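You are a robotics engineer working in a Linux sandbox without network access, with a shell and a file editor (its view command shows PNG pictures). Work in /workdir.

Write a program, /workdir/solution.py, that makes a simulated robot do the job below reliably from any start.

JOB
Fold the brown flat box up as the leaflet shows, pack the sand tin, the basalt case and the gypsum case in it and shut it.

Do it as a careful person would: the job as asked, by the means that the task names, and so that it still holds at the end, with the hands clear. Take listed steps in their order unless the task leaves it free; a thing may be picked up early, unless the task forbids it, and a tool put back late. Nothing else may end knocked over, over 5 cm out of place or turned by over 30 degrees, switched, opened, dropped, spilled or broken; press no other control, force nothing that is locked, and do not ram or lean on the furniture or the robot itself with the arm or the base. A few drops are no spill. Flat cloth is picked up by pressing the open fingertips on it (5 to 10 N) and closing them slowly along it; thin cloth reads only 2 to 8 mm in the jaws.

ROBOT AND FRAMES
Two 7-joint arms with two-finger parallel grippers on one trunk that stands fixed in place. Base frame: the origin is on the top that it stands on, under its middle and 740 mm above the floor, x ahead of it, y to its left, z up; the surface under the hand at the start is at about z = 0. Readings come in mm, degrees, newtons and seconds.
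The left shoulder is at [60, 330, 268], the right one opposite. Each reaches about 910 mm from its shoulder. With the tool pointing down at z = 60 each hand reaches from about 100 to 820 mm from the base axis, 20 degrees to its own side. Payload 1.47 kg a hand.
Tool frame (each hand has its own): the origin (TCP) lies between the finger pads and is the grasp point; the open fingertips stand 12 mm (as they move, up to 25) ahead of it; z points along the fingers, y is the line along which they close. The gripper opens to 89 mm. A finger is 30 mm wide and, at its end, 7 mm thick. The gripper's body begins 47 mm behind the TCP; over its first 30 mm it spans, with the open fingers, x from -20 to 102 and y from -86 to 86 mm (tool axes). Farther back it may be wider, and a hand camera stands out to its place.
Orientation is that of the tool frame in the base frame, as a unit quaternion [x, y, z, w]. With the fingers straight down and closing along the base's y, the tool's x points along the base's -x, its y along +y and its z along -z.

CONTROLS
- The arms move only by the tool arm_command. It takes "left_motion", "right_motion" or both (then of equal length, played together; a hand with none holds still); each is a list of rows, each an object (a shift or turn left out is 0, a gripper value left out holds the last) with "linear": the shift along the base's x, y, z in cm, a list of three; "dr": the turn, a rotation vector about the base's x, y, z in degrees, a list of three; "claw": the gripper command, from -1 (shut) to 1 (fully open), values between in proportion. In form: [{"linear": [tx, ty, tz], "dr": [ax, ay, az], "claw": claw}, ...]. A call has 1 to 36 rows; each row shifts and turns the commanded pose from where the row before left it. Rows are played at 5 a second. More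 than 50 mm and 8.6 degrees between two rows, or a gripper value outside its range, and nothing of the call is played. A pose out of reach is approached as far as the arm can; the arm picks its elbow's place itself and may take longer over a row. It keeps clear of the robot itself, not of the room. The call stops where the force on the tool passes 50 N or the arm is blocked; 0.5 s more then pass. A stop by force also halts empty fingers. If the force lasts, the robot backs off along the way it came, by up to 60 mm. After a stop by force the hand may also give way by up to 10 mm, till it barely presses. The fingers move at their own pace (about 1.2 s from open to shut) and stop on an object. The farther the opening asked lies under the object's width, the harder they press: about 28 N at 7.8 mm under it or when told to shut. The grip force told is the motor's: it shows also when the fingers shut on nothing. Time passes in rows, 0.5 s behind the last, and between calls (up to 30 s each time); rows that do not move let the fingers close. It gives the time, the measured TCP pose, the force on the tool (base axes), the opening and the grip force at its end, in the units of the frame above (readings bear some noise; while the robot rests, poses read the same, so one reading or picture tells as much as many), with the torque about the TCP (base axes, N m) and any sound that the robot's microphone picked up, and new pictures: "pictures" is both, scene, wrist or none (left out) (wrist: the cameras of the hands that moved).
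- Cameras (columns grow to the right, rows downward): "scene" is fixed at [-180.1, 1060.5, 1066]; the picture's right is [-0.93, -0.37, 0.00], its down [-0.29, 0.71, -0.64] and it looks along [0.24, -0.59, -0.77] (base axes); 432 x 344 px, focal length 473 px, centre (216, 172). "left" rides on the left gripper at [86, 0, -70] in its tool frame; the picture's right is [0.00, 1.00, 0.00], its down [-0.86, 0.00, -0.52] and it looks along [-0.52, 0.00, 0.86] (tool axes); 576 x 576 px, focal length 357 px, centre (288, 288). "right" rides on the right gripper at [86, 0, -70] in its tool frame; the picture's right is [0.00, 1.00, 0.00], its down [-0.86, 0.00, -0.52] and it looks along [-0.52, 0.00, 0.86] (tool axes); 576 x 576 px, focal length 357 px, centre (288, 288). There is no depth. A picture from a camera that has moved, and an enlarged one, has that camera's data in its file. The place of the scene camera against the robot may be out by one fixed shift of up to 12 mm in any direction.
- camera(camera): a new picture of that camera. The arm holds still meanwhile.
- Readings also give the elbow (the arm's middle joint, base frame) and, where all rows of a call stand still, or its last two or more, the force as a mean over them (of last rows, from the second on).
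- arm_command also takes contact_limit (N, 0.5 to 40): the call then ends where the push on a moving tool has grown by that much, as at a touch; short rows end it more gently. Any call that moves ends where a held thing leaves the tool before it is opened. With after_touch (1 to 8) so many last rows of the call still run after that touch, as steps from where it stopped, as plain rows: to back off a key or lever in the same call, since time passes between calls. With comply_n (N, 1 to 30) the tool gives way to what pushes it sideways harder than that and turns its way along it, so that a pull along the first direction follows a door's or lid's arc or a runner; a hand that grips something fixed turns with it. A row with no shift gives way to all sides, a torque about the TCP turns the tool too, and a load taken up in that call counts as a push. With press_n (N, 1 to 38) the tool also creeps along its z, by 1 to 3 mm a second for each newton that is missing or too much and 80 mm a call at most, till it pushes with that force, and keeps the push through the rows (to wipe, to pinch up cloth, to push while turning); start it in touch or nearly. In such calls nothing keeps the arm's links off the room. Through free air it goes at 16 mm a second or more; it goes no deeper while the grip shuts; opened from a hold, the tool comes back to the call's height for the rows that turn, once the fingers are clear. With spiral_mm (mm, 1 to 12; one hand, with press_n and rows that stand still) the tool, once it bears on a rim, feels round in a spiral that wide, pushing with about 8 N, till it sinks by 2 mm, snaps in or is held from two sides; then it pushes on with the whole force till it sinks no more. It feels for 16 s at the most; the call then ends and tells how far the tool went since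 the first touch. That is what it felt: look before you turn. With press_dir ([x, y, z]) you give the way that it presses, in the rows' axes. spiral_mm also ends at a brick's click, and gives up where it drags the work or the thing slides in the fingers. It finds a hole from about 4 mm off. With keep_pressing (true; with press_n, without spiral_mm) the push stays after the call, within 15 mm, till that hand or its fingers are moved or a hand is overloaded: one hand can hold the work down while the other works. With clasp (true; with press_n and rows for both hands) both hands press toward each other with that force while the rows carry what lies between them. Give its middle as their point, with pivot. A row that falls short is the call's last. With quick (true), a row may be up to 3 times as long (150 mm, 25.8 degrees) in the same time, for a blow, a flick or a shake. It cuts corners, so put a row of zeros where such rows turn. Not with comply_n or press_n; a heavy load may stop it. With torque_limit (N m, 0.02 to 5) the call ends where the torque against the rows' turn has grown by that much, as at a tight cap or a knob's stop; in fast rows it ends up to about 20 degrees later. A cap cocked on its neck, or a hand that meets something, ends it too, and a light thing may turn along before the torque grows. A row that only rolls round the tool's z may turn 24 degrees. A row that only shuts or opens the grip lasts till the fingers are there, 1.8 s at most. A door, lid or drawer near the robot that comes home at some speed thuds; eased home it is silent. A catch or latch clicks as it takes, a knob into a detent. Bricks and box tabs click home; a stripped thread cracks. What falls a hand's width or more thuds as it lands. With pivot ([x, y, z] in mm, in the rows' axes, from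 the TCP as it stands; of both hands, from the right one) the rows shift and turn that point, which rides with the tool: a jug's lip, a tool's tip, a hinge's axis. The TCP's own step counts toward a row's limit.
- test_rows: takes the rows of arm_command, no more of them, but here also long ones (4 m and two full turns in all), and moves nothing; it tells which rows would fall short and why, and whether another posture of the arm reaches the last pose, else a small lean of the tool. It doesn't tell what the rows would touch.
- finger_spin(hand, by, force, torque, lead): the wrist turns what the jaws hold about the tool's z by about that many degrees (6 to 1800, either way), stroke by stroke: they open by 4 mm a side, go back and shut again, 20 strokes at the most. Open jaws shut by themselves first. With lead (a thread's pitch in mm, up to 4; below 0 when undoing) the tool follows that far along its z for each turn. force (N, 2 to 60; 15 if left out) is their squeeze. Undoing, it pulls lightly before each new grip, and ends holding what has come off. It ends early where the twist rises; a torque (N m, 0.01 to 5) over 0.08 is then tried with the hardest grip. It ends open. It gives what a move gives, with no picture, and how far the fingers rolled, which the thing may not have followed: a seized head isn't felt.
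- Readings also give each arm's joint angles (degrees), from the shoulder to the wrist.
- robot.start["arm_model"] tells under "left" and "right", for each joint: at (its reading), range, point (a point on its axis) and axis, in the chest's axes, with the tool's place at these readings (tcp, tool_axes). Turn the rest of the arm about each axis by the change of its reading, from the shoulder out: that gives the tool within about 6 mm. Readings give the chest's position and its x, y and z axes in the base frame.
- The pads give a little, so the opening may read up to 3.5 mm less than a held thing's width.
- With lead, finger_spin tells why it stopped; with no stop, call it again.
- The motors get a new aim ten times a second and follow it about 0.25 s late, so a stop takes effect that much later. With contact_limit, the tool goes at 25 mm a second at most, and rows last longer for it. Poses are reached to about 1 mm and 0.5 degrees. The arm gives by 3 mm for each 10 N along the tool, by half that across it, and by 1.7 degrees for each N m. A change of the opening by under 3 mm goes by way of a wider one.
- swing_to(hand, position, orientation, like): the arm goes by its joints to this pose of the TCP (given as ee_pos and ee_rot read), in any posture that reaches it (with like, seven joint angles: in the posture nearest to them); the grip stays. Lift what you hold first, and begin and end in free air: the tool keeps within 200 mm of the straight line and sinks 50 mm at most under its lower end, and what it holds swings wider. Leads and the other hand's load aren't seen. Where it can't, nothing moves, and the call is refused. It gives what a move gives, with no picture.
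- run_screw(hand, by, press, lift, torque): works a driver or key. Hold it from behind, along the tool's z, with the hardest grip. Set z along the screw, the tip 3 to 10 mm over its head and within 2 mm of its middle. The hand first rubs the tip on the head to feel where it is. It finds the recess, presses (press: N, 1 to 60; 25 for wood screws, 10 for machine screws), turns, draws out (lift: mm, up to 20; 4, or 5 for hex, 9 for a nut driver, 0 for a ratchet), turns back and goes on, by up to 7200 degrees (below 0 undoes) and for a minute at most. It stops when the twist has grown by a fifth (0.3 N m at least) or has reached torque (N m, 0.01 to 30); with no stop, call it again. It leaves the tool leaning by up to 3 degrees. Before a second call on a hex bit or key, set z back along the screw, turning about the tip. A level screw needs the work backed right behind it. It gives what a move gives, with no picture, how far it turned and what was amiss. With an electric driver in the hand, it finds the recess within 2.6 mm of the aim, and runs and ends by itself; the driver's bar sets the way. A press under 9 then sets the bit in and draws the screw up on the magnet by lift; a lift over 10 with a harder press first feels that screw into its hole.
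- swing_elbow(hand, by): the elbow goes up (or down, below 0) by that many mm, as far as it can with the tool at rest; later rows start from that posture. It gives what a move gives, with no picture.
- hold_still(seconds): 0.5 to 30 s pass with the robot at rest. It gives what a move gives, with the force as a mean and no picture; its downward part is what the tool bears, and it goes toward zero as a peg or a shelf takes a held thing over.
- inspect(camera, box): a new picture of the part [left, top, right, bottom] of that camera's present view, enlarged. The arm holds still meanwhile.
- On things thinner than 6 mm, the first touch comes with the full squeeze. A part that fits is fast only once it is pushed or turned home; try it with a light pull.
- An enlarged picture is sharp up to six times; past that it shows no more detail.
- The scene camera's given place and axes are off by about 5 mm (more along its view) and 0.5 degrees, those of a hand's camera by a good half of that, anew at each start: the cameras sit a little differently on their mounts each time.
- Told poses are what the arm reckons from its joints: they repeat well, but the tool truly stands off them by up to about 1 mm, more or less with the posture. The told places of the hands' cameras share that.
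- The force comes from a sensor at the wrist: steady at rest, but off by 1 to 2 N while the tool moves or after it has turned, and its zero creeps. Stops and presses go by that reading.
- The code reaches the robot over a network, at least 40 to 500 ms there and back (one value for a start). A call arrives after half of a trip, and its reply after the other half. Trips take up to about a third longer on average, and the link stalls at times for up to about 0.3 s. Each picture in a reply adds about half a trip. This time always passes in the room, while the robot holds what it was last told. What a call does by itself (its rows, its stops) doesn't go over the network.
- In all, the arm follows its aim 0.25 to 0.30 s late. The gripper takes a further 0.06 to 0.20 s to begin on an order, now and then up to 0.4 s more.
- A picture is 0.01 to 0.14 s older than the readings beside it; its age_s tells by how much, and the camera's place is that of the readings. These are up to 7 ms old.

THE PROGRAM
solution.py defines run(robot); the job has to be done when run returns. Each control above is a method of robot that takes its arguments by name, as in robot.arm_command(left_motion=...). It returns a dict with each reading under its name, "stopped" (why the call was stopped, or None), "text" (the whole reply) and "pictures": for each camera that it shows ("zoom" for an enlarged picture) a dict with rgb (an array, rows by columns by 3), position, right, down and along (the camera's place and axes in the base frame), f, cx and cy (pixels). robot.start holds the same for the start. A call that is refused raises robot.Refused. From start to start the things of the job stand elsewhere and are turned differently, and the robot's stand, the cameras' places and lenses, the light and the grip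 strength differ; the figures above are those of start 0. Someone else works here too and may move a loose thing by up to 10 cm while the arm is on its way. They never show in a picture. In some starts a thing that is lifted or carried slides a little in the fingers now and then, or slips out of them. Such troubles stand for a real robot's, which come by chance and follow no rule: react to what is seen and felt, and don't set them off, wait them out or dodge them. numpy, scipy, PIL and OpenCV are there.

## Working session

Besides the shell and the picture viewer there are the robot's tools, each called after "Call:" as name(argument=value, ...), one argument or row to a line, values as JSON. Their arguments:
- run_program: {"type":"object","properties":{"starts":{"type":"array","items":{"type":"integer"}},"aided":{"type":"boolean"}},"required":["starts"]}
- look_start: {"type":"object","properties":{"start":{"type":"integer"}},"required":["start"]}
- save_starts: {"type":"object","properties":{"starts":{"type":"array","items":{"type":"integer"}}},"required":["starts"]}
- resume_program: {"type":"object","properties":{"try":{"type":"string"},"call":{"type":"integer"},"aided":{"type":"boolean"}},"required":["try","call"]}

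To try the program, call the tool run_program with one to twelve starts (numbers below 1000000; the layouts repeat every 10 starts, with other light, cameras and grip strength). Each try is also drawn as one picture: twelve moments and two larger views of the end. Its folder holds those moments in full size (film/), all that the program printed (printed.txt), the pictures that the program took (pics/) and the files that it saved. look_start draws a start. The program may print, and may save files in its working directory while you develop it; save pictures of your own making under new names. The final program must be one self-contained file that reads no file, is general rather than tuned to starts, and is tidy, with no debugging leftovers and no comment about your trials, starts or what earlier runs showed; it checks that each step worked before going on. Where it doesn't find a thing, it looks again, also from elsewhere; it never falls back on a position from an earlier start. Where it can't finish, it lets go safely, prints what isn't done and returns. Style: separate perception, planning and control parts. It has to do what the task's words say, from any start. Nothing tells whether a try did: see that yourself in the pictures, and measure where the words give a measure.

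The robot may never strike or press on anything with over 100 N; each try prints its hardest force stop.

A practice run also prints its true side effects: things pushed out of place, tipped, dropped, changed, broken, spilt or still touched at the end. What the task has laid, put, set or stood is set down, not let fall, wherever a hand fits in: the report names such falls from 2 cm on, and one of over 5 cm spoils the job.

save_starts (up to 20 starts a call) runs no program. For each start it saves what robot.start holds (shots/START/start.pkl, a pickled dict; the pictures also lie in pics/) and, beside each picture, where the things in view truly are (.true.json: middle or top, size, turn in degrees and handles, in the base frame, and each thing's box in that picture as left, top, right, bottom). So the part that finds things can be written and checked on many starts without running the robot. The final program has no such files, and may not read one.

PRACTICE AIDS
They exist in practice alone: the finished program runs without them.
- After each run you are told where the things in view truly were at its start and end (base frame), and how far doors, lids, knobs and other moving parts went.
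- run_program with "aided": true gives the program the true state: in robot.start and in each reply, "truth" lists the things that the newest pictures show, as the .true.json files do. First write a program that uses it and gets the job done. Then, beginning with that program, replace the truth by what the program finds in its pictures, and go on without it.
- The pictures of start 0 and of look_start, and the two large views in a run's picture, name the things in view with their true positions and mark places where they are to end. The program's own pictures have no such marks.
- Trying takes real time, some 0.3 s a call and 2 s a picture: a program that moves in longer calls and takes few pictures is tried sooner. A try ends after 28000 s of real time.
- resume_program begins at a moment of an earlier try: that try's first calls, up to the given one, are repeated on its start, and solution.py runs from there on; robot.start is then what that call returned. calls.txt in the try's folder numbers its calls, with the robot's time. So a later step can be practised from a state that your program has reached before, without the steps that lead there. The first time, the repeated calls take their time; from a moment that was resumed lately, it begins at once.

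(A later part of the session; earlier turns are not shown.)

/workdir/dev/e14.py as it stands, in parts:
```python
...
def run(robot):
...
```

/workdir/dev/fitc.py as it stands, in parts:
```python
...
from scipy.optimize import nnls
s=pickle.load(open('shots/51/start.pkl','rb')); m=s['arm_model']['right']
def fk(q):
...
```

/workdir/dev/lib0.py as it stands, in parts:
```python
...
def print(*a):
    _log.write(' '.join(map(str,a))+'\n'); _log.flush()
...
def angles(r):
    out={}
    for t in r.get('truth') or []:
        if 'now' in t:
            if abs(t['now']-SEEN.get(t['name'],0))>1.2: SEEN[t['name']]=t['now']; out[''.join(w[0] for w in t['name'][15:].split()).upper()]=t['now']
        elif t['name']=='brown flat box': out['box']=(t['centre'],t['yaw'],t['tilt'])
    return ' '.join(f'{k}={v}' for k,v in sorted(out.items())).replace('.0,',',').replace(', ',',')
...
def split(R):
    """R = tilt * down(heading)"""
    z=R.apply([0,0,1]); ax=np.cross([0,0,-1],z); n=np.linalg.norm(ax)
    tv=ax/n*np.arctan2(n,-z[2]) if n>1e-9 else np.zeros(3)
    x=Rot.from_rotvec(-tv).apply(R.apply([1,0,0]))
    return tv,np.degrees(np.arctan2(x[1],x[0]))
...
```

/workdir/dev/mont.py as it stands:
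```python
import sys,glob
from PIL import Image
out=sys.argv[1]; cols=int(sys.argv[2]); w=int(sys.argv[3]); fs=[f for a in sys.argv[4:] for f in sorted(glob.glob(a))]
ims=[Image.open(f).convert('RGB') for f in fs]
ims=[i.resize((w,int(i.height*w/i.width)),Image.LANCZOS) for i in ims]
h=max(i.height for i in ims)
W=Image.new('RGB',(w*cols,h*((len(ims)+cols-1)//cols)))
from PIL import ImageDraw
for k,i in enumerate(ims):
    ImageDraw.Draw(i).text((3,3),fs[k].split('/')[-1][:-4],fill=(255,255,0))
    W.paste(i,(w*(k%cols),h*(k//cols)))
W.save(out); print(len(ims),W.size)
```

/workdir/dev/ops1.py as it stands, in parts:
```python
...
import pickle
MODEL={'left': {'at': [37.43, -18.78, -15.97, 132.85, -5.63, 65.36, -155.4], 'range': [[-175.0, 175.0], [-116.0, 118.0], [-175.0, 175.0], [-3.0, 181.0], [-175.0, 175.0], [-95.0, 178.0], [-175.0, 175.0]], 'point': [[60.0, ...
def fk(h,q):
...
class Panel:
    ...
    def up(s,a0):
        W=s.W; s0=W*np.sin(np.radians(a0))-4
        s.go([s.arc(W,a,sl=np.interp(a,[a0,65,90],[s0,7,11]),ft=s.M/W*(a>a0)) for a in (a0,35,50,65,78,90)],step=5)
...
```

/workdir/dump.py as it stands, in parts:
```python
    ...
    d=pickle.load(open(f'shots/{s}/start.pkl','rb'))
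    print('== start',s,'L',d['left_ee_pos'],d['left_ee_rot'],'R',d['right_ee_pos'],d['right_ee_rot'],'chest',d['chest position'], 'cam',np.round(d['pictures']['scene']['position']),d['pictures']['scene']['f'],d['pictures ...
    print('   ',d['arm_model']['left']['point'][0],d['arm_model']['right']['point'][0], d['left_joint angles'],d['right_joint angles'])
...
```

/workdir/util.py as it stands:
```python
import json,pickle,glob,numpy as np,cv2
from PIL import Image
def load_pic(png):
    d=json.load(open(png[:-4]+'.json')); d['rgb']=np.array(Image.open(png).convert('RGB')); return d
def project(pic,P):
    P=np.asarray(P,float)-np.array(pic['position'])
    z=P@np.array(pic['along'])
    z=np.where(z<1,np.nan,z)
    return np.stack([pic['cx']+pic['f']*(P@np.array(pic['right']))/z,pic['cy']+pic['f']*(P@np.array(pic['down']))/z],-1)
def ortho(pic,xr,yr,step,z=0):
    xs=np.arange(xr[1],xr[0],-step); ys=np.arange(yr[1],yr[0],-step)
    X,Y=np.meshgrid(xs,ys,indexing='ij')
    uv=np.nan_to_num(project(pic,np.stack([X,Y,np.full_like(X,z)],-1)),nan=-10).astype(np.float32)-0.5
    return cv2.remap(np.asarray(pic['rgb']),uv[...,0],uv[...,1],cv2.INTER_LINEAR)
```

```bash
mkdir -p /workdir/src && cd /workdir && cat > src/10_geometry.py <<'E'
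"""Folds the flat mailer box, packs the three samples into it and shuts it.

Parts: models (geometry, robot, box), perception, planning, control, and the job.
Lengths are in mm, angles in degrees and forces in N.
"""
import itertools
from dataclasses import dataclass, field, replace

import cv2
import numpy as np
from scipy.ndimage import map_coordinates
from scipy.optimize import least_squares
from scipy.spatial import cKDTree
from scipy.spatial.transform import Rotation

# ======================================================================
# Models: geometry
# ======================================================================

UP = np.array([0.0, 0.0, 1.0])
HANDS = ("left", "right")


class Setback(Exception):
    """A step did not go as planned; it may be tried again."""


def vec(x, y, z=0.0):
    return np.array([x, y, z], float)


def sin(angle):
    return np.sin(np.radians(angle))


def cos(angle):
    return np.cos(np.radians(angle))


def wrap(angle):
    return (angle + 180.0) % 360.0 - 180.0


def norm(vectors):
    return np.linalg.norm(vectors, axis=-1)


def bearing(vectors):
    return np.degrees(np.arctan2(vectors[..., 1], vectors[..., 0]))


def turn(rotation_vector):
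    return Rotation.from_rotvec(rotation_vector, degrees=True).as_matrix()


def turn_between(first, second):
    return Rotation.from_matrix(second @ np.swapaxes(first, -1, -2)).as_rotvec(degrees=True)


def down(heading):
    """Tool axes with the fingers straight down and the camera's side toward the heading."""
    return turn(np.multiply.outer(heading, UP)) * [1.0, -1.0, -1.0]


def leaning(axes, toward, angle):
    """The tool axes with the top of the hand leant toward a level direction."""
    return turn(np.cross(UP, toward) * angle) @ axes


def other(hand):
    return HANDS[1 - HANDS.index(hand)]


@dataclass(frozen=True, eq=False)
class Pose:
    """A tool pose, with the opening asked for (None: as it is) and the force to exert."""
    p: np.ndarray
    axes: np.ndarray
    gap: float = None
    push: np.ndarray = field(default_factory=lambda: np.zeros(3))

    def moved(self, shift):
        return replace(self, p=self.p + shift)

    def at_height(self, z):
        return Pose(vec(self.p[0], self.p[1], z), self.axes, self.gap)

    def opened(self, gap):
        return replace(self, gap=gap)

    def pushing(self, force):
        return replace(self, push=np.asarray(force, float))


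@dataclass(frozen=True)
class Place:
    """Where a thing stands on the table; maps its own frame to the base frame."""
    x: float
    y: float
    yaw: float

    @property
    def origin(self):
        return vec(self.x, self.y)

    @property
    def axes(self):
        c, s = cos(self.yaw), sin(self.yaw)
        return np.array([[c, -s, 0.0], [s, c, 0.0], [0.0, 0.0, 1.0]])

    @property
    def array(self):
        return np.array([self.x, self.y, self.yaw], float)

    def point(self, local):
        return np.asarray(local, float) @ self.axes.T + self.origin

    def local(self, point):
        return (np.asarray(point, float) - self.origin) @ self.axes

    def pose(self, local):
        return Pose(self.point(local.p), self.axes @ local.axes, local.gap, self.axes @ local.push)


def placed(places, points):
    """Points (k, 3) of a thing's frame for each row (x, y, yaw) of places: (n, k, 3)."""
    c, s = cos(places[:, 2:3]), sin(places[:, 2:3])
    x = places[:, 0:1] + c * points[:, 0] - s * points[:, 1]
    y = places[:, 1:2] + s * points[:, 0] + c * points[:, 1]
    return np.stack([x, y, np.broadcast_to(points[:, 2], x.shape)], -1)


def grid(*ranges):
    return np.stack(np.meshgrid(*ranges, indexing="ij"), -1).reshape(-1, len(ranges)).astype(float)


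def distances(first, second):
    """All distances between two sets of points (..., n, 3) and (..., m, 3)."""
    square = (first ** 2).sum(-1)[..., None] + (second ** 2).sum(-1)[..., None, :]
    return np.sqrt(np.maximum(square - 2 * first @ np.swapaxes(second, -1, -2), 0))


E
cat > src/15_robot.py <<'E'
# ======================================================================
# Models: the robot
# ======================================================================

UPPER_ARM = (293.0, 52.5)        # along the link, and its offset
FOREARM = (342.5, 77.5)
WRIST = (247.0, 76.0)            # from the TCP back along the tool, then toward the shoulder
WRIST_REACH = (128.0, 645.0)     # least and greatest distance of the wrist from the shoulder
TURN_LIMIT = 172.0               # of the first and the last joint
JOINT_GIVE = np.array([0.2, 0.9, 1.5, 1.2, 5.0, 2.7, 3.0]) * 1e-6   # rad per N mm
WIDE_OPEN = 89.0
FINGER_HALF_WIDTH = 15.0

# Balls (x, y, z, radius) that enclose the hand, in its tool frame, and the mast, in the base frame.
HAND_BALLS = np.array([
    (0, 0, -251, 44), (0, 0, -206, 44), (0, 0, -156, 47), (0, 0, -106, 48), (0, 23, -68, 32),
    (0, -23, -68, 32), (0, 0, -30, 44), (-37, 0, -80, 24), (55, 0, -101, 24), (94, 0, -82, 27)], float)
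FINGER_BALLS = np.array([(0, 1, 8, 17), (0, -1, 8, 17), (0, 1, -30, 36), (0, -1, -30, 36)], float)
ARM_RADII = np.array([55, 55, 60, 60, 62, 50], float)
BALL_RADII = np.concatenate([ARM_RADII, HAND_BALLS[:, 3], FINGER_BALLS[:, 3]])
MAST_BALLS = np.array(
    [(0, 0, 10, 52), (0, 0, 45, 50), (5, 0, 80, 42), (-55, 0, 85, 42)]
    + [(-20 - 0.25 * (z - 120), 0, z, 28) for z in range(120, 640, 40)], float)
FOOT_RADIUS = 66.0


def tip_reach(gap):
    """How far the fingertips stand ahead of the TCP at this opening."""
    return float(np.interp(gap, [0, 11, 22, 33, 44, 56, 67, 78, 89],
                           [24.4, 25.1, 25.2, 24.8, 23.7, 21.8, 19.3, 16.0, 12.0]))


def tip_at(point, axes, gap=0.0):
    """The pose that has the middle of the fingertips at the point."""
    return Pose(np.asarray(point, float) - axes[:, 2] * tip_reach(gap), axes, gap)


class Arm:
    """Kinematics, bulk and give of one arm, with its elbow straight up."""

    def __init__(self, hand, start):
        self.model = start["arm_model"][hand]
        self.shoulder = np.add(start["chest position"], self.model["point"][0])
        self.sign = np.sign(self.model["axis"][0][2])
        self.column = np.array([(*self.shoulder[:2], z, FOOT_RADIUS) for z in range(0, 301, 50)])

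    def give(self, joints):
        """The matrix that takes a force at the fingertips to their deflection."""
        axes, shift, points, lines = np.eye(3), np.zeros(3), [], []
        for angle, zero, point, line in zip(joints, self.model["at"], self.model["point"], self.model["axis"]):
            points.append(axes @ point + shift)
            lines.append(axes @ line)
            axes = axes @ turn(np.multiply(line, angle - zero))
            shift = points[-1] - axes @ point
        along = axes @ self.model["tool_axes"][2]
        levers = np.cross(lines, axes @ self.model["tcp"] + shift + tip_reach(0) * along - points)
        return levers.T * JOINT_GIVE @ levers + 0.074 * np.eye(3) + 0.173 * np.outer(along, along)

    def polar(self, p, axes):
        """Poses as rows of azimuth, radius, height, twist of the hand, and its tilt about x and y."""
        out = p - self.shoulder
        across = np.cross(-UP, axes[..., 2])
        size = norm(across)[..., None]
        tilt = across / np.maximum(size, 1e-9) * np.degrees(np.arcsin(np.minimum(size, 1)))
        twist = wrap(bearing((turn(-tilt) @ axes)[..., 0]) - bearing(out))
        return np.stack([bearing(out), norm(out[..., :2]), p[..., 2], twist, tilt[..., 0], tilt[..., 1]], -1)

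    def cartesian(self, polar):
        azimuth, radius, z, twist, tilt_x, tilt_y = polar.T
        p = np.stack([self.shoulder[0] + radius * cos(azimuth), self.shoulder[1] + radius * sin(azimuth), z], -1)
        return p, turn(np.stack([tilt_x, tilt_y, 0 * z], -1)) @ down(azimuth + twist)

    def plane(self, p, axes):
        """For poses (n): the arm's level direction, its wrist in that plane and the pitch of both links."""
        top = p - WRIST[0] * axes[:, :, 2] - self.shoulder
        radius = norm(top[:, :2])
        wrist = np.stack([radius - WRIST[1], top[:, 2]], -1)
        span, upper, fore = norm(wrist), np.hypot(*UPPER_ARM), np.hypot(*FOREARM)
        opening = np.degrees(np.arccos(np.clip((span ** 2 + upper ** 2 - fore ** 2) / (2 * span * upper), -1, 1)))
        rise = bearing(wrist) + opening
        elbow = upper * np.stack([cos(rise), sin(rise)], -1)
        upper_pitch = 90 - rise - bearing(np.array(UPPER_ARM))
        fore_pitch = 90 + bearing(wrist - elbow) - bearing(np.array(FOREARM))
        return top * [1, 1, 0] / np.maximum(radius, 1)[:, None], wrist, upper_pitch, fore_pitch

    def posture(self, pose):
        out, _, upper, fore = (value[0] for value in self.plane(pose.p[None], pose.axes[None]))
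        roll = wrap(bearing(out) - bearing(pose.axes[:, 0]))
        return [float(a) for a in (self.sign * bearing(out), upper, 0, 180 - upper - fore, 0, fore, self.sign * roll)]

    def balls(self, p, axes, gap):
        """For poses (n): the centres of the enclosing balls (n, k, 3) and the room left to the joints' ends."""
        out, wrist, _, pitch = self.plane(p, axes)
        back = UP * cos(pitch)[:, None] - out * sin(pitch)[:, None]
        centre = self.shoulder + out * wrist[:, :1] + UP * wrist[:, 1:]
        arm = [centre + back * length for length in (295, 220, 150, 80, 5)] + [centre + 10 * out + 75 * axes[:, :, 2]]
        fingers = np.tile(FINGER_BALLS[:, :3], (len(p), 1, 1))
        fingers[..., 1] *= np.reshape(gap, (-1, 1)) / 2 + 1
        local = np.concatenate([np.tile(HAND_BALLS[:, :3], (len(p), 1, 1)), fingers], 1)
        hand = p[:, None] + local @ np.swapaxes(axes, 1, 2)
        twist = wrap(bearing(axes[:, :, 0]) - bearing(out))
        span = norm(wrist)
        spare = np.min([span - WRIST_REACH[0], WRIST_REACH[1] - span, wrist[:, 0] - 90,
                        TURN_LIMIT - abs(twist), TURN_LIMIT - abs(bearing(out))], 0)
        return np.concatenate([np.stack(arm, 1), hand], 1), spare


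E
cat > src/20_box.py <<'E'
# ======================================================================
# Models: the box and the samples
# ======================================================================
# Box frame: the origin lies under the middle of the bottom, v points to the lid, u across.

CARD = 3.0
WALL_HEIGHT = 51.0


@dataclass(frozen=True)
class Panel:
    parent: str
    hinge: tuple      # a point (u, v) of the crease on the flat blank
    out: tuple        # the way from the crease to the free edge
    width: float      # from the crease to the free edge
    outline: tuple


def both_sides(*half):
    return half + tuple((-u, v) for u, v in reversed(half))


def blank():
    """The panels of the blank, each after the one that it hangs on."""
    panels = {
        "bottom": Panel(None, (0, 0), (0, 1), 0, both_sides((91.5, -96.4), (91.5, 96.5))),
        "front wall": Panel("bottom", (0, -96.4), (0, -1), 47.6, both_sides((92, -96.4), (92, -144))),
        "wall top": Panel("front wall", (0, -144), (0, -1), 7, both_sides((88, -144), (87.7, -151))),
        "inner wall": Panel("wall top", (0, -151), (0, -1), 44, both_sides(
            (87.7, -151), (85.2, -195), (67, -195), (66, -198), (34, -198), (33, -195))),
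        "back wall": Panel("bottom", (0, 96.5), (0, 1), 48.5, both_sides((91.5, 96.5), (91.5, 145))),
        "lid": Panel("back wall", (0, 145), (0, 1), 183.5, both_sides((87.5, 145), (87.5, 328.5))),
        "flap": Panel("lid", (0, 328.5), (0, 1), 39, both_sides((82.5, 328.5), (71.2, 367.5))),
    }
    for side, s in (("left", -1), ("right", 1)):
        def outline(*points):
            return tuple((s * u, v) for u, v in points)
        panels[f"{side} side"] = Panel("bottom", (s * 91.5, 0), (s, 0), 48, outline(
            (91.5, -94), (138.5, -94), (138.5, 95), (91.5, 95)))
        panels[f"{side} front ear"] = Panel(f"{side} side", (s * 91.5, -92.5), (0, -1), 59.5, outline(
            (94, -92.5), (136.3, -92.5), (136.3, -132), (126.2, -152), (94, -152)))
        panels[f"{side} back ear"] = Panel(f"{side} side", (s * 91.5, 94), (0, 1), 55, outline(
            (94, 94), (136.4, 94), (136.4, 129), (126.7, 149), (94, 149)))
        panels[f"{side} wing"] = Panel("lid", (s * 87.5, 0), (s, 0), 38.8, outline(
            (87.5, 151.3), (94.5, 153), (102.2, 157.5), (110, 166), (118, 178), (126.3, 194),
            (126.3, 307), (87.5, 322)))
    return panels


PANELS = blank()
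FLAT = dict.fromkeys(PANELS, 0.0)
OUTLINES = {name: np.array([(u, v, CARD / 2) for u, v in panel.outline]) for name, panel in PANELS.items()}


def panel_frames(angles):
    """For each panel, the turn and shift that take it from the flat blank to these crease angles."""
    frames = {None: (np.eye(3), np.zeros(3))}
    for name, panel in PANELS.items():
        axes, shift = frames[panel.parent]
        hinge = vec(*panel.hinge, CARD / 2)
        folded = axes @ turn(vec(panel.out[1], -panel.out[0]) * angles[name])
        frames[name] = folded, shift + axes @ hinge - folded @ hinge
    return frames


def folded(points_by_panel, angles):
    frames = panel_frames(angles)
    return np.concatenate([points @ frames[name][0].T + frames[name][1] for name, points in points_by_panel.items()])


def along_outline(outline, spacing):
    """Points along a closed outline, clear of its corners, and the outline's direction at each."""
    points, directions = [], []
    for a, b in zip(outline, np.roll(outline, -1, 0)):
        count = int(norm(b - a) / spacing)
        points += [a + (b - a) * (k + 0.5) / count for k in range(count)]
        directions += [(b - a) / norm(b - a)] * count
    return np.reshape(points, (-1, 3)), np.reshape(directions, (-1, 3))


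def covering(outline, spacing=25):
    """Points all over a panel."""
    low, high = outline.min(0), outline.max(0)
    inner = grid(*(np.arange(low[k] + spacing, high[k] - spacing / 2, spacing) for k in (0, 1)), [CARD / 2])
    return np.concatenate([outline, along_outline(outline, spacing)[0], inner])


EDGE_SAMPLES = {name: along_outline(outline, 7) for name, outline in OUTLINES.items()}
SURFACE = {name: covering(outline) for name, outline in OUTLINES.items()}


@dataclass(frozen=True)
class Box:
    place: Place
    angles: dict

    def bent(self, changes):
        return Box(self.place, {**self.angles, **changes})

    def surface(self):
        return self.place.point(folded(SURFACE, self.angles))

    def frames(self):
        axes, origin = self.place.axes, self.place.origin
        return {name: (axes @ a, axes @ b + origin) for name, (a, b) in panel_frames(self.angles).items()}


@dataclass(frozen=True, eq=False)
class Sample:
    hues: tuple           # the range of its colour's hue
    corners: np.ndarray   # of its coloured part
    grips: tuple          # (heading of the hand against it, width between the fingers)
    slot: tuple           # where it goes in the box


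SAMPLE_HEIGHT = 20.0
CASE_CORNERS = grid([-35, 35], [-24, 24], [2, SAMPLE_HEIGHT])
CASE_GRIPS = ((0, 48), (180, 48), (90, 70), (-90, 70))
TIN_RIM = np.array([(26.5 * cos(a), 26.5 * sin(a), z) for a in range(0, 360, 15) for z in (14, SAMPLE_HEIGHT)])
SAMPLES = {
    "sand tin": Sample((-15, 20), TIN_RIM, tuple((a, 53) for a in range(0, 360, 30)), (0, -36)),
    "basalt case": Sample((200, 245), CASE_CORNERS, CASE_GRIPS, (40, 34)),
    "gypsum case": Sample((105, 170), CASE_CORNERS, CASE_GRIPS, (-40, 34)),
}


E
python3 - <<'E'
import sys; sys.path.insert(0,'/workdir')
from util import *
import glob
ims=[]
for s in (0,1,3,4,5,6,7,8,9,11):
    fs=sorted(glob.glob(f'/workdir/runs/050_start{s}/pics/*_left.png' if s in (0,1,11) else f'/workdir/runs/050_start{s}/pics/*_right.png'))
    print(fs[4],end=' ')
E
```

```text
/workdir/runs/050_start0/pics/013_left.png /workdir/runs/050_start1/pics/011_left.png /workdir/runs/050_start3/pics/013_right.png /workdir/runs/050_start4/pics/011_right.png /workdir/runs/050_start5/pics/011_right.png /workdir/runs/050_start6/pics/011_right.png /workdir/runs/050_start7/pics/011_right.png /workdir/runs/050_start8/pics/012_right.png /workdir/runs/050_start9/pics/013_right.png /workdir/runs/050_start11/pics/011_left.png 
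```

```bash
cd /workdir && python3 - <<'E'
import glob,subprocess
fs=[sorted(glob.glob(f'runs/050_start{s}/pics/*_left.png' if s in (0,1,8,7) else f'runs/050_start{s}/pics/*_right.png'))[4] for s in (0,1,3,4,5,6,7,8)]
subprocess.run(['python3','dev/mont.py','pics/m.png','4','480']+fs)
E
```

```text
8 (1920, 960)
```

View /workdir/pics/m.png

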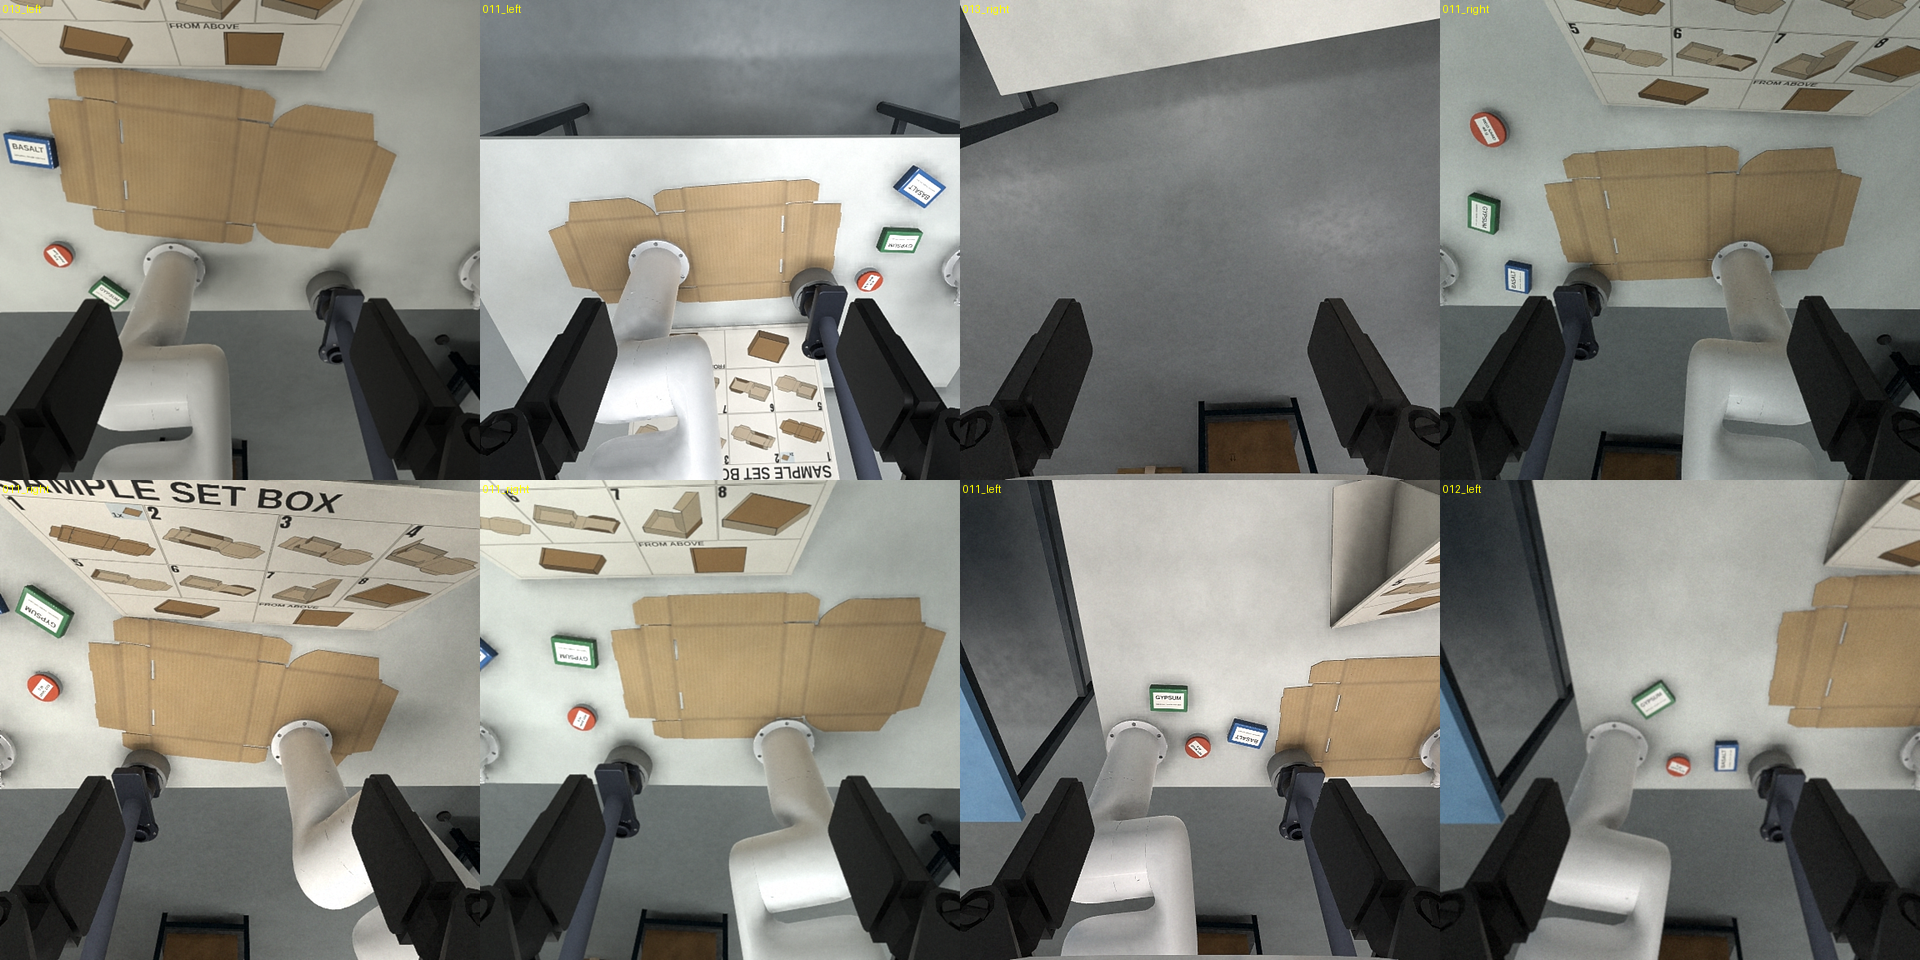

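```bash
cd /workdir && cat > src/30_perception.py <<'E'
# ======================================================================
# Perception
# ======================================================================

CARD_WARMTH = 0.10     # (red - blue) over the sum of the colours, above which a pixel is card
LEAFLET_SIZE = (420.0, 200.0, 270.0)


class View:
    """A picture of a hand camera: its geometry, and what each pixel shows."""

    def __init__(self, picture, hand, gap, screens, mount):
        self.hand, self.focal = hand, picture["f"]
        self.centre = np.array([picture["cx"], picture["cy"]]) - 0.5
        self.told = (np.array(picture["position"], float),
                     np.stack([picture["right"], picture["down"], picture["along"]], 1))
        self.remount(mount)
        rgb = np.asarray(picture["rgb"], np.float32)
        self.shape = rgb.shape[:2]
        self.clear = ~self.screened(screens, gap)
        value = rgb.mean(2)
        neutral = self.clear & (np.ptp(rgb, axis=2) < 0.2 * value)
        neutral = neutral if neutral.sum() > 2000 else np.ones_like(neutral)
        white = np.median(rgb[neutral & (value >= np.percentile(value[neutral], 70))], 0)
        self.rgb = rgb / np.clip(white, 0.9 * white.mean(), 1.1 * white.mean())
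        self.warmth = self.rgb[..., 0] - self.rgb[..., 2]
        smooth = cv2.GaussianBlur(self.rgb, (0, 0), 0.8)
        self.hue, self.saturation, self.value = cv2.split(cv2.cvtColor(smooth, cv2.COLOR_RGB2HSV))
        self.card = ((smooth[..., 0] - smooth[..., 2] > CARD_WARMTH * smooth.sum(2) + 0.01)
                     & (self.hue > 17) & (self.hue < 55))
        self.evidence = (self.clear * np.where(self.card, 1.0, -1.0 * (self.value > 0.25))).astype(np.float32)

    def remount(self, mount):
        """Corrects the told camera by a shift and a turn in its own axes."""
        self.position = self.told[0] + self.told[1] @ mount[:3]
        self.axes = self.told[1] @ turn(mount[3:])

    def screened(self, balls, gap):
        """The pixels that the robot's body or this hand's own fingers may cover."""
        rows, columns = self.shape
        pixels = grid(np.arange(2, rows, 4), np.arange(2, columns, 4))[:, ::-1]
        to_balls = balls[:, :3] - self.position
        along = self.rays(pixels) @ to_balls.T
        hit = ((along > 0) & ((to_balls ** 2).sum(1) - along ** 2 < balls[:, 3] ** 2)).any(1)
        across, below = abs(pixels[:, 0] - self.centre[0]) / self.focal, (pixels[:, 1] - self.centre[1]) / self.focal
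        depth = 97 + 0.86 * tip_reach(gap)
        past_tips = below - (24 - 0.52 * tip_reach(gap)) / depth + 0.03
        inner = gap / 2 / depth
        hit |= (past_tips > 0) & (across > 0.8 * inner - 0.03) & (across < inner + 0.12 + 0.9 * past_tips)
        hit |= below > 0.72
        return cv2.resize(hit.reshape(rows // 4, -1).astype(np.uint8), (columns, rows)) > 0

    def project(self, points):
        local = (points - self.position) @ self.axes
        return self.centre + self.focal * local[..., :2] / np.maximum(local[..., 2:], 5.0)

    def rays(self, pixels):
        local = np.concatenate([(pixels - self.centre) / self.focal, np.ones_like(pixels[..., :1])], -1)
        return (local / norm(local)[..., None]) @ self.axes.T

    def on_level(self, pixels, z):
        rays = self.rays(pixels)
        return self.position + rays * (z - self.position[2]) / np.minimum(rays[..., 2:], -1e-3)

    def read(self, image, pixels):
        """The image's values at the nearest pixels, zero outside it."""
        column, row = np.rint(pixels[..., 0]).astype(int), np.rint(pixels[..., 1]).astype(int)
        inside = (column >= 0) & (column < self.shape[1]) & (row >= 0) & (row < self.shape[0])
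        return image[row * inside, column * inside] * inside


# ---------------------------------------------------------------- the box

def silhouette(view, box):
    mask, frames = np.zeros(view.shape, np.uint8), box.frames()
    for name, outline in OUTLINES.items():
        axes, shift = frames[name]
        for face in (-CARD / 2, 0, CARD / 2):
            corners = view.project((outline + face * UP) @ axes.T + shift)
            cv2.fillPoly(mask, [np.rint(corners * 8).astype(np.int32)], 1, shift=3)
    return mask


def likeness(views, box):
    """Pixels of card less pixels of other things within the box's silhouettes."""
    return sum(float(view.evidence[silhouette(view, box) > 0].sum()) for view in views)


def search_place(views, angles, places):
    """Of these places, the one where a box with these angles covers the most card."""
    points = folded(SURFACE, angles)[::2]
    blurred = [cv2.GaussianBlur(view.evidence, (0, 0), 3) for view in views]
    scores = [sum(view.read(image, view.project(placed(part, points))).sum(1) for view, image in zip(views, blurred))
              for part in np.array_split(places, len(places) // 500 + 1)]
    return Place(*places[np.argmax(np.concatenate(scores))])


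def search_angles(views, box, choices):
    """The box with the best of these choices of crease angles."""
    return max((box.bent(choice) for choice in choices), key=lambda candidate: likeness(views, candidate))


def card_middle(views):
    """The middle of the largest patch of card on the table, or None."""
    xs, ys = np.arange(-500, 900, 8), np.arange(-900, 900, 8)
    cells = grid(xs, ys, [CARD])
    votes = sum(view.read(view.evidence, view.project(cells)) for view in views).reshape(len(xs), -1)
    patches = cv2.morphologyEx((votes > 0).astype(np.uint8), cv2.MORPH_OPEN, np.ones((7, 7)))
    count, labels = cv2.connectedComponents(patches)
    if count < 2:
        return None
    best = max(range(1, count), key=lambda label: votes[labels == label].sum())
    return cells[labels.ravel() == best].mean(0)


class Contour:
    """Points on the box's silhouette in one view, matched with the edge of the card that is seen there."""

    def __init__(self, view, box, reach):
        self.view = view
        names = np.concatenate([[name] * len(points) for name, (points, _) in EDGE_SAMPLES.items()] * 2)
        flat, along = (np.concatenate([sample[k] for sample in EDGE_SAMPLES.values()] * 2) for k in (0, 1))
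        self.panels = np.array([list(PANELS).index(name) for name in names])
        middle = self.project(box, flat)
        tangents = self.project(box, flat + along) - middle
        normals = tangents[:, ::-1] * [1, -1] / np.maximum(norm(tangents), 1e-6)[:, None]
        normals[len(normals) // 2:] *= -1
        outer_face = np.sign(((self.project(box, flat + UP) - middle) * normals).sum(1))
        flat = flat + np.outer(outer_face, UP) * CARD / 2
        pixels = self.project(box, flat)
        mask = silhouette(view, box)
        keep = norm(tangents) > 0.2
        for offset in (1.8, 3.5, 6):
            keep &= view.read(mask, pixels + offset * normals) == 0
            keep &= view.read(view.clear, pixels + offset * normals) & view.read(view.clear, pixels - offset * normals)
        self.expected = self.panels[keep]
        offsets, found = self.edges(pixels[keep], normals[keep], reach)
        keep = np.flatnonzero(keep)[found]
        self.panels, self.flat, self.normals = self.panels[keep], flat[keep], normals[keep]
        self.seen = pixels[keep] + offsets[found, None] * self.normals

    def project(self, box, flat):
        frames = box.frames()
        axes, shifts = (np.array([frames[name][k] for name in PANELS])[self.panels] for k in (0, 1))
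        return self.view.project(np.einsum("nij,nj->ni", axes, flat) + shifts)

    def edges(self, pixels, normals, reach):
        """Along each normal, how far out the card ends, and whether it does so within reach."""
        steps = np.arange(-reach - 4, reach + 4.1, 0.5)
        lines = pixels[:, None] + steps[:, None] * normals[:, None]
        card = self.view.read(self.view.card, lines).astype(float)
        sums = np.cumsum(card, 1)
        drop = (2 * sums[:, 8:-8] - sums[:, 2:-14] - sums[:, 14:-2]) / 6
        best = np.argmax(drop - 0.01 * abs(steps[8:-8]), 1)
        rows = np.arange(len(pixels))
        near = lines[rows[:, None], best[:, None] + np.arange(1, 16)]
        warmth = map_coordinates(self.view.warmth, [near[..., 1], near[..., 0]], order=1, mode="nearest")
        inner, outer = warmth[:, :3].mean(1, keepdims=True), warmth[:, -3:].mean(1, keepdims=True)
        share = np.clip((warmth[:, 3:-3] - outer) / np.maximum(inner - outer, 1e-3), -0.1, 1.1)
        return steps[best + 4] - 0.25 + share.sum(1) / 2, drop[rows, best] > 0.6

    def misses(self, box):
        return ((self.project(box, self.flat) - self.seen) * self.normals).sum(1)


def fit_box(views, box, slack=None, mounts=None):
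    """Refines the box's place, the angles named in slack and, if given, the cameras' mounts."""
    slack, hands = slack or {}, list(mounts or ())
    spread = np.concatenate([[20, 20, 5], list(slack.values())] + [[3, 3, 3, 0.4, 0.4, 0.4]] * len(hands))
    prior = np.concatenate([box.place.array, [box.angles[name] for name in slack], np.zeros(6 * len(hands))])

    def apply(values):
        for hand, mount in zip(hands, values[3 + len(slack):].reshape(-1, 6)):
            mounts[hand] = mount
        for view in views if hands else ():
            view.remount(mounts[view.hand])
        return Box(Place(*values[:3]), {**box.angles, **dict(zip(slack, values[3:]))})

    def residuals(change):
        trial = apply(prior + change * spread)
        return np.concatenate([contour.misses(trial) for contour in contours] + [change])

    change = np.zeros_like(prior)
    for reach in (14, 8, 4, 3):
        contours = [Contour(view, apply(prior + change * spread), reach) for view in views]
        change = least_squares(residuals, change, loss="cauchy", f_scale=reach / 4, max_nfev=12).x
    return apply(prior + change * spread)


def agreement(views, box, within=2.5):
    """The share of the box's silhouette that is seen within so many mm of where it should be."""
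    expected = matched = 0
    for view in views:
        pixels = max(2.0, within * view.focal / view.position[2])
        contour = Contour(view, box, np.ceil(pixels) + 1)
        expected += len(contour.expected)
        matched += (abs(contour.misses(box)) < pixels).sum()
    return (matched + 5) / (expected + 5)


# ------------------------------------------------------------ the samples

def sample_sightings(view, sample, level):
    """Places of the labelled things of this sample's colour and shape, each with how badly it fits."""
    low, high = sample.hues
    coloured = ((view.hue - low) % 360 < high - low) & (view.saturation > 0.22) & (view.value > 0.12)
    coloured = cv2.morphologyEx((coloured & view.clear).astype(np.uint8), cv2.MORPH_OPEN, np.ones((2, 2)), anchor=(0, 0))
    count, labels, stats, _ = cv2.connectedComponentsWithStats(cv2.dilate(coloured, np.ones((3, 3))))
    ways = np.stack([cos(np.arange(0, 360, 10)), sin(np.arange(0, 360, 10))])
    for label in np.flatnonzero(stats[1:, cv2.CC_STAT_AREA] > 120) + 1:
        hull = cv2.convexHull(cv2.findNonZero((labels == label).astype(np.uint8)))
        inside = cv2.fillConvexPoly(np.zeros(view.shape, np.uint8), hull, 1) > 0
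        if np.mean((view.saturation[inside] < 0.2) & (view.value[inside] > 0.5)) < 0.08:
            continue
        extent = (hull[:, 0] @ ways).max(0) - 1
        middle = view.on_level(np.argwhere(inside).mean(0)[::-1], level + 15)
        scale = norm(middle - view.position) / view.focal

        def misses(values):
            corners = Place(*values).point(sample.corners) + level * UP
            return ((view.project(corners) @ ways).max(0) - extent) * scale

        fit = min((least_squares(misses, [*middle[:2], yaw], max_nfev=15) for yaw in (1, 61, 121)),
                  key=lambda result: result.cost)
        yield float(np.sqrt(np.mean(fit.fun ** 2))) + scale, Place(*fit.x)


def find_sample(views, sample, level=0.0):
    sightings = [s for view in views for s in sample_sightings(view, sample, level) if s[0] < 6]
    return min(sightings, key=lambda sighting: sighting[0])[1] if sightings else None


# ------------------------------------------------------- the surroundings

@dataclass(frozen=True, eq=False)
class Solid:
    """A convex body given by the outward normals and offsets of its faces."""
    normals: np.ndarray
    offsets: np.ndarray

    def distance(self, points):
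        return (points @ self.normals.T - self.offsets).max(-1)


def raised_points(views):
    """Points above the table, triangulated from features that two views share."""
    sift, features, points = cv2.SIFT_create(nfeatures=900), [], [np.zeros((0, 3))]
    for view in views:
        grey = np.clip(view.rgb.mean(2) * 200, 0, 255).astype(np.uint8)
        spots, looks = sift.detectAndCompute(grey, view.clear.astype(np.uint8))
        if len(spots) > 10:
            features.append((view.position, view.rays(np.array([spot.pt for spot in spots])), looks))
    for (from_a, rays_a, looks_a), (from_b, rays_b, looks_b) in itertools.combinations(features, 2):
        unlike = distances(looks_a, looks_b)
        nearest = np.partition(unlike, 1, axis=1)
        good = nearest[:, 0] < 0.75 * nearest[:, 1]
        a, b = rays_a[good], rays_b[unlike.argmin(1)[good]]
        overlap, base = (a * b).sum(1), from_b - from_a
        parallax = np.maximum(1 - overlap ** 2, 1e-9)
        on_a = from_a + a * ((a @ base - overlap * (b @ base)) / parallax)[:, None]
        on_b = from_b + b * ((overlap * (a @ base) - b @ base) / parallax)[:, None]
        points.append(((on_a + on_b) / 2)[(norm(on_a - on_b) < 2.5) & (parallax > 0.015)])
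    points = np.concatenate(points)
    return points[(points[:, 2] > 26) & (points[:, 2] < LEAFLET_SIZE[2]) & (norm(points[:, :2]) < 950)]


def find_leaflet(views):
    """The wedge that the standing leaflet takes up, or None."""
    points = raised_points(views)
    if len(points) < 25:
        return None
    a, b, c = points[np.random.default_rng(0).integers(len(points), size=(3, 400))]
    normals = np.cross(b - a, c - a)
    normals /= np.maximum(norm(normals), 1e-9)[:, None]
    near = abs(points @ normals.T - (a * normals).sum(1)) < 4
    face = points[near[:, np.argmax(near.sum(0) * (abs(abs(normals[:, 2]) - 0.45) < 0.3))]]
    if len(face) < 20:
        return None
    middle = face.mean(0)
    normal = np.linalg.svd(face - middle, full_matrices=False)[2][2]
    normal *= np.sign(normal[2])
    front = normal * [1, 1, 0] / norm(normal[:2])
    along = np.cross(UP, front)
    first, last = np.percentile(face @ along, [0.5, 99.5])
    width, depth, height = LEAFLET_SIZE
    foot = middle @ normal / norm(normal[:2])
    return Solid(np.array([normal, -front, along, -along, UP]), np.array(
        [middle @ normal, depth - foot, max(last, first + width), max(-first, width - last), height]))


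def find_table(views, leaflet):
    """The rectangle of table top around the robot, as far as it is seen."""
    ticks = np.arange(-900, 900, 5.0)
    cells = grid(ticks, ticks, [0])
    votes, looks = np.zeros(len(cells)), np.zeros(len(cells))
    for view in views:
        pixels = view.project(cells)
        seen = view.read(view.clear, pixels)
        for share in (0.05, 0.2, 0.35, 0.5) if leaflet else ():
            seen &= leaflet.distance(cells + share * (view.position - cells)) > 0
        top = view.card | ((view.value > 0.76) & (view.saturation < 0.15))
        votes += seen * np.where(view.read(top, pixels), 1, -1)
        looks += seen
    score = np.where(looks > 0, votes / np.maximum(looks, 1), -0.1).reshape(len(ticks), -1)
    origin, best = len(ticks) // 2, None
    for yaw in np.arange(-12, 12.1, 0.5):
        turned = cv2.warpAffine(score, cv2.getRotationMatrix2D((origin, origin), -yaw, 1), score.shape, borderValue=-1)
        spans = [slice(origin - 10, origin + 30), slice(origin - 60, origin + 60)]
        for axis in (0, 1, 0, 1):
            sums = np.cumsum(turned[:, spans[1]].sum(1) if axis == 0 else turned[spans[0]].sum(0))
            spans[axis] = slice(np.argmin(sums[:origin]) + 1, origin + np.argmax(sums[origin:]) + 1)
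        if best is None or turned[tuple(spans)].sum() > best[0]:
            best = turned[tuple(spans)].sum(), yaw, spans
    _, yaw, (rows, columns) = best
    x, y = Place(0, 0, yaw).axes.T[:2]
    return Solid(np.array([x, -x, y, -y]), np.array(
        [ticks[rows.stop - 1], -ticks[rows.start], ticks[columns.stop - 1], -ticks[columns.start]]))


E
cat > dev/offline.py <<'E'
import glob,json,pickle,time,sys,os
from PIL import Image
src=''.join(open(f).read() for f in sorted(glob.glob('/workdir/src/*.py')))
open('/tmp/sol.py','w').write(src); sys.path.insert(0,'/tmp')
from sol import *
np.set_printoptions(suppress=True,linewidth=200,precision=1)
START=pickle.load(open('/workdir/shots/2/start.pkl','rb'))
ARMS={h:Arm(h,START) for h in HANDS}
CAM=np.array([[0,1,0],[-.857,0,-.515],[-.515,0,.857]]).T
def load(png):
    d=json.load(open(png[:-4]+'.json')); d['rgb']=np.array(Image.open(png).convert('RGB')); return d
def tcp(d):
    A=np.stack([d['right'],d['down'],d['along']],1)@CAM.T
    return np.array(d['position'])-A@[86,0,-70],A
def views_of(run,gap=89,sel=None,mounts=None):
    out=[]
    for f in sorted(glob.glob(f'/workdir/runs/{run}/pics/*t.png')):
        if sel and not sel(int(os.path.basename(f).split('_')[0])): continue
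        h='left' if f.endswith('left.png') else 'right'; d=load(f)
        balls=[MAST_BALLS]+[a.column for a in ARMS.values()]
        for k in HANDS:
            g=f.replace(h,k)
            if os.path.exists(g):
                p,A=tcp(load(g)); b=np.c_[ARMS[k].balls(p[None],A[None],gap)[0][0],BALL_RADII]
                balls.append(b[:6] if k==h else b)
        v=View(d,h,gap,np.concatenate(balls),mounts[h] if mounts else np.zeros(6)); v.file=f; out.append(v)
    return out
def truth(s):
    T={}
    for k in (s%10,s%10+10):
        for x in glob.glob(f'/workdir/shots/{k}/pics/*.true.json'):
            d=json.load(open(x))
            for t in (d if isinstance(d,list) else d.get('things',d)): T.setdefault(t['name'],t)
    return T
def draw(view,box,reach=4,scale=1.5):
    im=np.clip(view.rgb*190,0,255).astype(np.uint8); im[~view.clear]//=2
    im=cv2.resize(im,None,fx=scale,fy=scale); c=Contour(view,box,reach)
    fr=box.frames()
    for n,o in OUTLINES.items():
        cv2.polylines(im,[np.rint(((view.project(o@fr[n][0].T+fr[n][1])+.5)*scale-.5)*8).astype(np.int32)],True,(0,0,255),1,cv2.LINE_AA,3)
    for p,m in zip(c.seen,c.misses(box)): cv2.circle(im,tuple(int(x) for x in np.rint((p+.5)*scale-.5)),1,(0,255,0) if abs(m)<1 else (255,0,0),-1)
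    return im
def sheet(ims,cols=3,out='/workdir/pics/m.png'):
    ims=ims+[ims[0]*0]*(-len(ims)%cols)
    Image.fromarray(np.vstack([np.hstack(ims[i:i+cols]) for i in range(0,len(ims),cols)])).save(out)
E
cat > dev/t1.py <<'E'
from offline import *
for s in map(int,sys.argv[1:]):
    t0=time.time(); V=views_of(f'050_start{s}'); T=truth(s); b=T['brown flat box']
    m=card_middle(V); r=np.arange(-120,121,20)
    pl=search_place(V[::1],FLAT,np.array([(m[0]+dx+70*sin(a),m[1]+dy-70*cos(a),a) for a in range(0,360,8) for dx in r[3:-3] for dy in r[3:-3]]))
    pl=search_place(V,FLAT,pl.array+grid(range(-20,21,5),range(-20,21,5),range(-6,7,2)))
    t1=time.time(); box=fit_box(V,Box(pl,FLAT)); a0=agreement(V,box); mounts={h:np.zeros(6) for h in HANDS}; box=fit_box(V,box,mounts=mounts)
    res=np.concatenate([Contour(v,box,3).misses(box) for v in V])
    print(s,b['centre'][:2],b['yaw'],pl.array,box.place.array,'agree %.2f %.2f'%(a0,agreement(V,box)),'res %.2f %.2f'%(np.median(res),np.median(abs(res))),mounts['left'],mounts['right'])
    t2=time.time()
    for n,S in SAMPLES.items():
        p=find_sample(V,S); print('   ',n[:6],p and (p.array-[*T[n]['centre'][:2],T[n]['yaw']] if n in T else p.array),end='')
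    t3=time.time(); L=find_leaflet(V); tb=find_table(V,L)
    print('\n    leaf',L and (L.normals[0].round(2).tolist(),L.offsets, round(L.offsets[0]/norm(L.normals[0,:2]))),T.get('box leaflet',{}).get('centre'),'table',bearing(tb.normals[0]).round(1),tb.offsets,np.diff([t0,t1,t2,t3,time.time()]))
sheet([draw(v,box,scale=1.1) for v in (V[3],V[8],V[9])])
E
cd dev && python3 t1.py 0 1 2 3 4 5 6 7 8 9
```

```text
0 [269.0, 303.0] 173.0 [235.1 136.1 350. ] [242.5 136.3 349.8] agree 0.22 0.35 res -0.09 1.25 [ 4.6 -5.   3.6 -0.  -0.   0. ] [-10.3 -12.   -5.3  -1.6   0.2   0.7]
    sand t [  1.   -0.7 210.7]    basalt [ -1.3   1.4 180.6]    gypsum None
    leaf ([-0.86, 0.02, 0.51], array([-351.7,  607.6,  -71.2,  557.9,  270. ]), -408) [515.0, 279.0, 133.0] table 0.0 [630.  65. 795. 395.] [2.1 4.9 0.4 1.8]
1 [97.0, 167.0] 4.0 [ 86.9 151.7   4. ] [ 97.6 166.3   4.1] agree 0.73 1.00 res 0.02 0.20 [-2.9 -4.5 -1.7 -0.4  0.   0.1] [-0.  -6.5  3.8 -1.   0.1  0.5]
    sand t [ 1.9  2.7 83.6]    basalt [ 0.1  1.3 -0.1]    gypsum [0.5 2.2 1.7]
    leaf None None table -0.5 [310. 785. 750. 440.] [2.1 3.2 0.5 1. ]
2 [127.0, -156.0] 176.0 [ 121.1 -166.8  174. ] [ 128.2 -156.4  175.7] agree 0.92 1.00 res 0.02 0.21 [-3.6 -1.2 -0.  -0.   0.3 -0.1] [ 3.  -2.9  0.1 -0.2 -0.3 -0.5]
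    sand t [-0.2 -2.8 76.1]    basalt [   2.7    0.8 -179.8]    gypsum [ 1.7  0.5 -1. ]
    leaf ([-0.86, -0.08, 0.5], array([-265.4,  506.6,  404.7,   40.4,  270. ]), -307) [420.0, -145.0, 133.0] table 0.0 [630.  60. 395. 800.] [1.9 2.7 0.5 1.6]
3 [132.0, 162.0] 1.0 [175.4 309.7 170. ] [177.6 316.6 179.3] agree 0.46 0.60 res -0.04 0.54 [-52.4   0.3 100.   -0.   -0.1   0. ] [ 1.4 -0.4 47.   0.   0.1 -0. ]
    sand t None    basalt None    gypsum None
    leaf None None table 0.0 [895.  -0. 475. 520.] [2.  4.7 0.2 1.1]
4 [160.0, -158.0] -177.0 [ 159.7 -314.2    4. ] [ 164.9 -323.6    0.2] agree 0.34 0.38 res -0.24 1.18 [-1.5 14.7 10.1  2.1 -0.   0.9] [0.9 0.5 5.  0.2 0.1 0.1]
    sand t [ -1.4   1.1 230.3]    basalt [2.6 9.8 0.4]    gypsum [ 3.   1.2 -1.4]
    leaf ([-0.86, 0.01, 0.51], array([-310.3,  561.4,  506.7,  -62.5,  270. ]), -361) [456.0, -292.0, 133.0] table 0.0 [615.  55. 395. 790.] [2.1 4.7 0.5 1.7]
5 [163.0, -128.0] 172.0 [ 149.5 -139.6  172. ] [ 163.8 -125.8  171.7] agree 0.65 0.99 res -0.00 0.24 [-1.2  0.8  5.1 -0.2  0.2  0.1] [ 0.6 -1.9  4.1 -0.2  0.2  0.3]
    sand t [   1.1   -0.8 -132.1]    basalt [ 0.3 -0.5 -0.7]    gypsum [ 1.6 -1.1 -0.8]
    leaf ([-0.86, 0.05, 0.5], array([-272.5,  515.6,  421.4,   18.2,  270. ]), -316) [403.0, -230.0, 133.0] table 0.0 [635.  60. 395. 795.] [2.1 2.8 0.6 1.6]
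6 [211.0, -211.0] -178.0 [ 199.6 -227.2  182. ] [ 210.5 -211.4  181.7] agree 0.84 1.00 res -0.03 0.25 [-3.9  3.8 -2.5  0.3  0.  -0.5] [ 0.8 -3.3  1.5 -0.3  0.2 -0.4]
    sand t [   1.4    1.7 -150. ]    basalt [-2.2 -1.9 -0.7]    gypsum [-1.7 -2.2  0. ]
    leaf ([-0.86, -0.02, 0.51], array([-315.5,  566.2,  321.6,  122.2,  270. ]), -366) [470.0, -92.0, 133.0] table 0.0 [625.  65. 395. 795.] [2.1 3.  0.6 1.7]
7 [111.0, -160.0] -178.0 [ 114.4 -327.     2. ] [ 114.3 -327.7   -1. ] agree 0.30 0.39 res -0.24 1.10 [-0.7 -0.3 -6.9  0.1 -0.4  0.2] [-0.6 -3.3  4.2  0.  -0.3  0.3]
    sand t [  2.6   6.2 -33.1]    basalt [ 0.8  5.7 -0.7]    gypsum [173.1 260.5  85.7]
    leaf ([-0.84, -0.17, 0.51], array([-248. ,  488.5,  513.6,  -56.1,  270. ]), -289) [438.0, -207.0, 133.0] table 0.0 [625.  55. 395. 795.] [2.  4.4 0.4 1.6]
8 [246.0, -167.0] -179.0 [ 234.6 -337.6   -2. ] [ 243.2 -338.3   -1.9] agree 0.29 0.34 res -0.27 1.35 [14.1 83.1 34.2 10.8 -1.3  0.5] [ 5.1 -2.1  3.  -0.1 -0.2 -0.1]
    sand t [3.1 1.8 0.1]    basalt None    gypsum None
    leaf ([-0.87, 0.05, 0.49], array([-344.6,  596.4,  424.6,   18.1,  270. ]), -396) [483.0, -230.0, 133.0] table 0.0 [610.  60. 395. 795.] [2.  5.2 0.4 1.6]
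9 [171.0, -103.0] 170.0 [ 158.  -113.1  170. ] [ 170.  -101.5  169.6] agree 0.97 1.00 res -0.01 0.21 [-1.  -1.9  1.5 -0.2 -0.1  0.1] [ 0.   0.1 -1.1 -0.  -0.   0.1]
    sand t [  2.2   3.7 -10.2]    basalt [ -0.1   3.8 179.6]    gypsum [  0.    2.8 179.9]
    leaf ([-0.86, -0.01, 0.51], array([-320.1,  572. ,  377.8,   67.2,  270. ]), -372) [476.0, -150.0, 133.0] table 0.0 [625.  65. 495. 695.] [2.  2.7 0.5 1.7]
```

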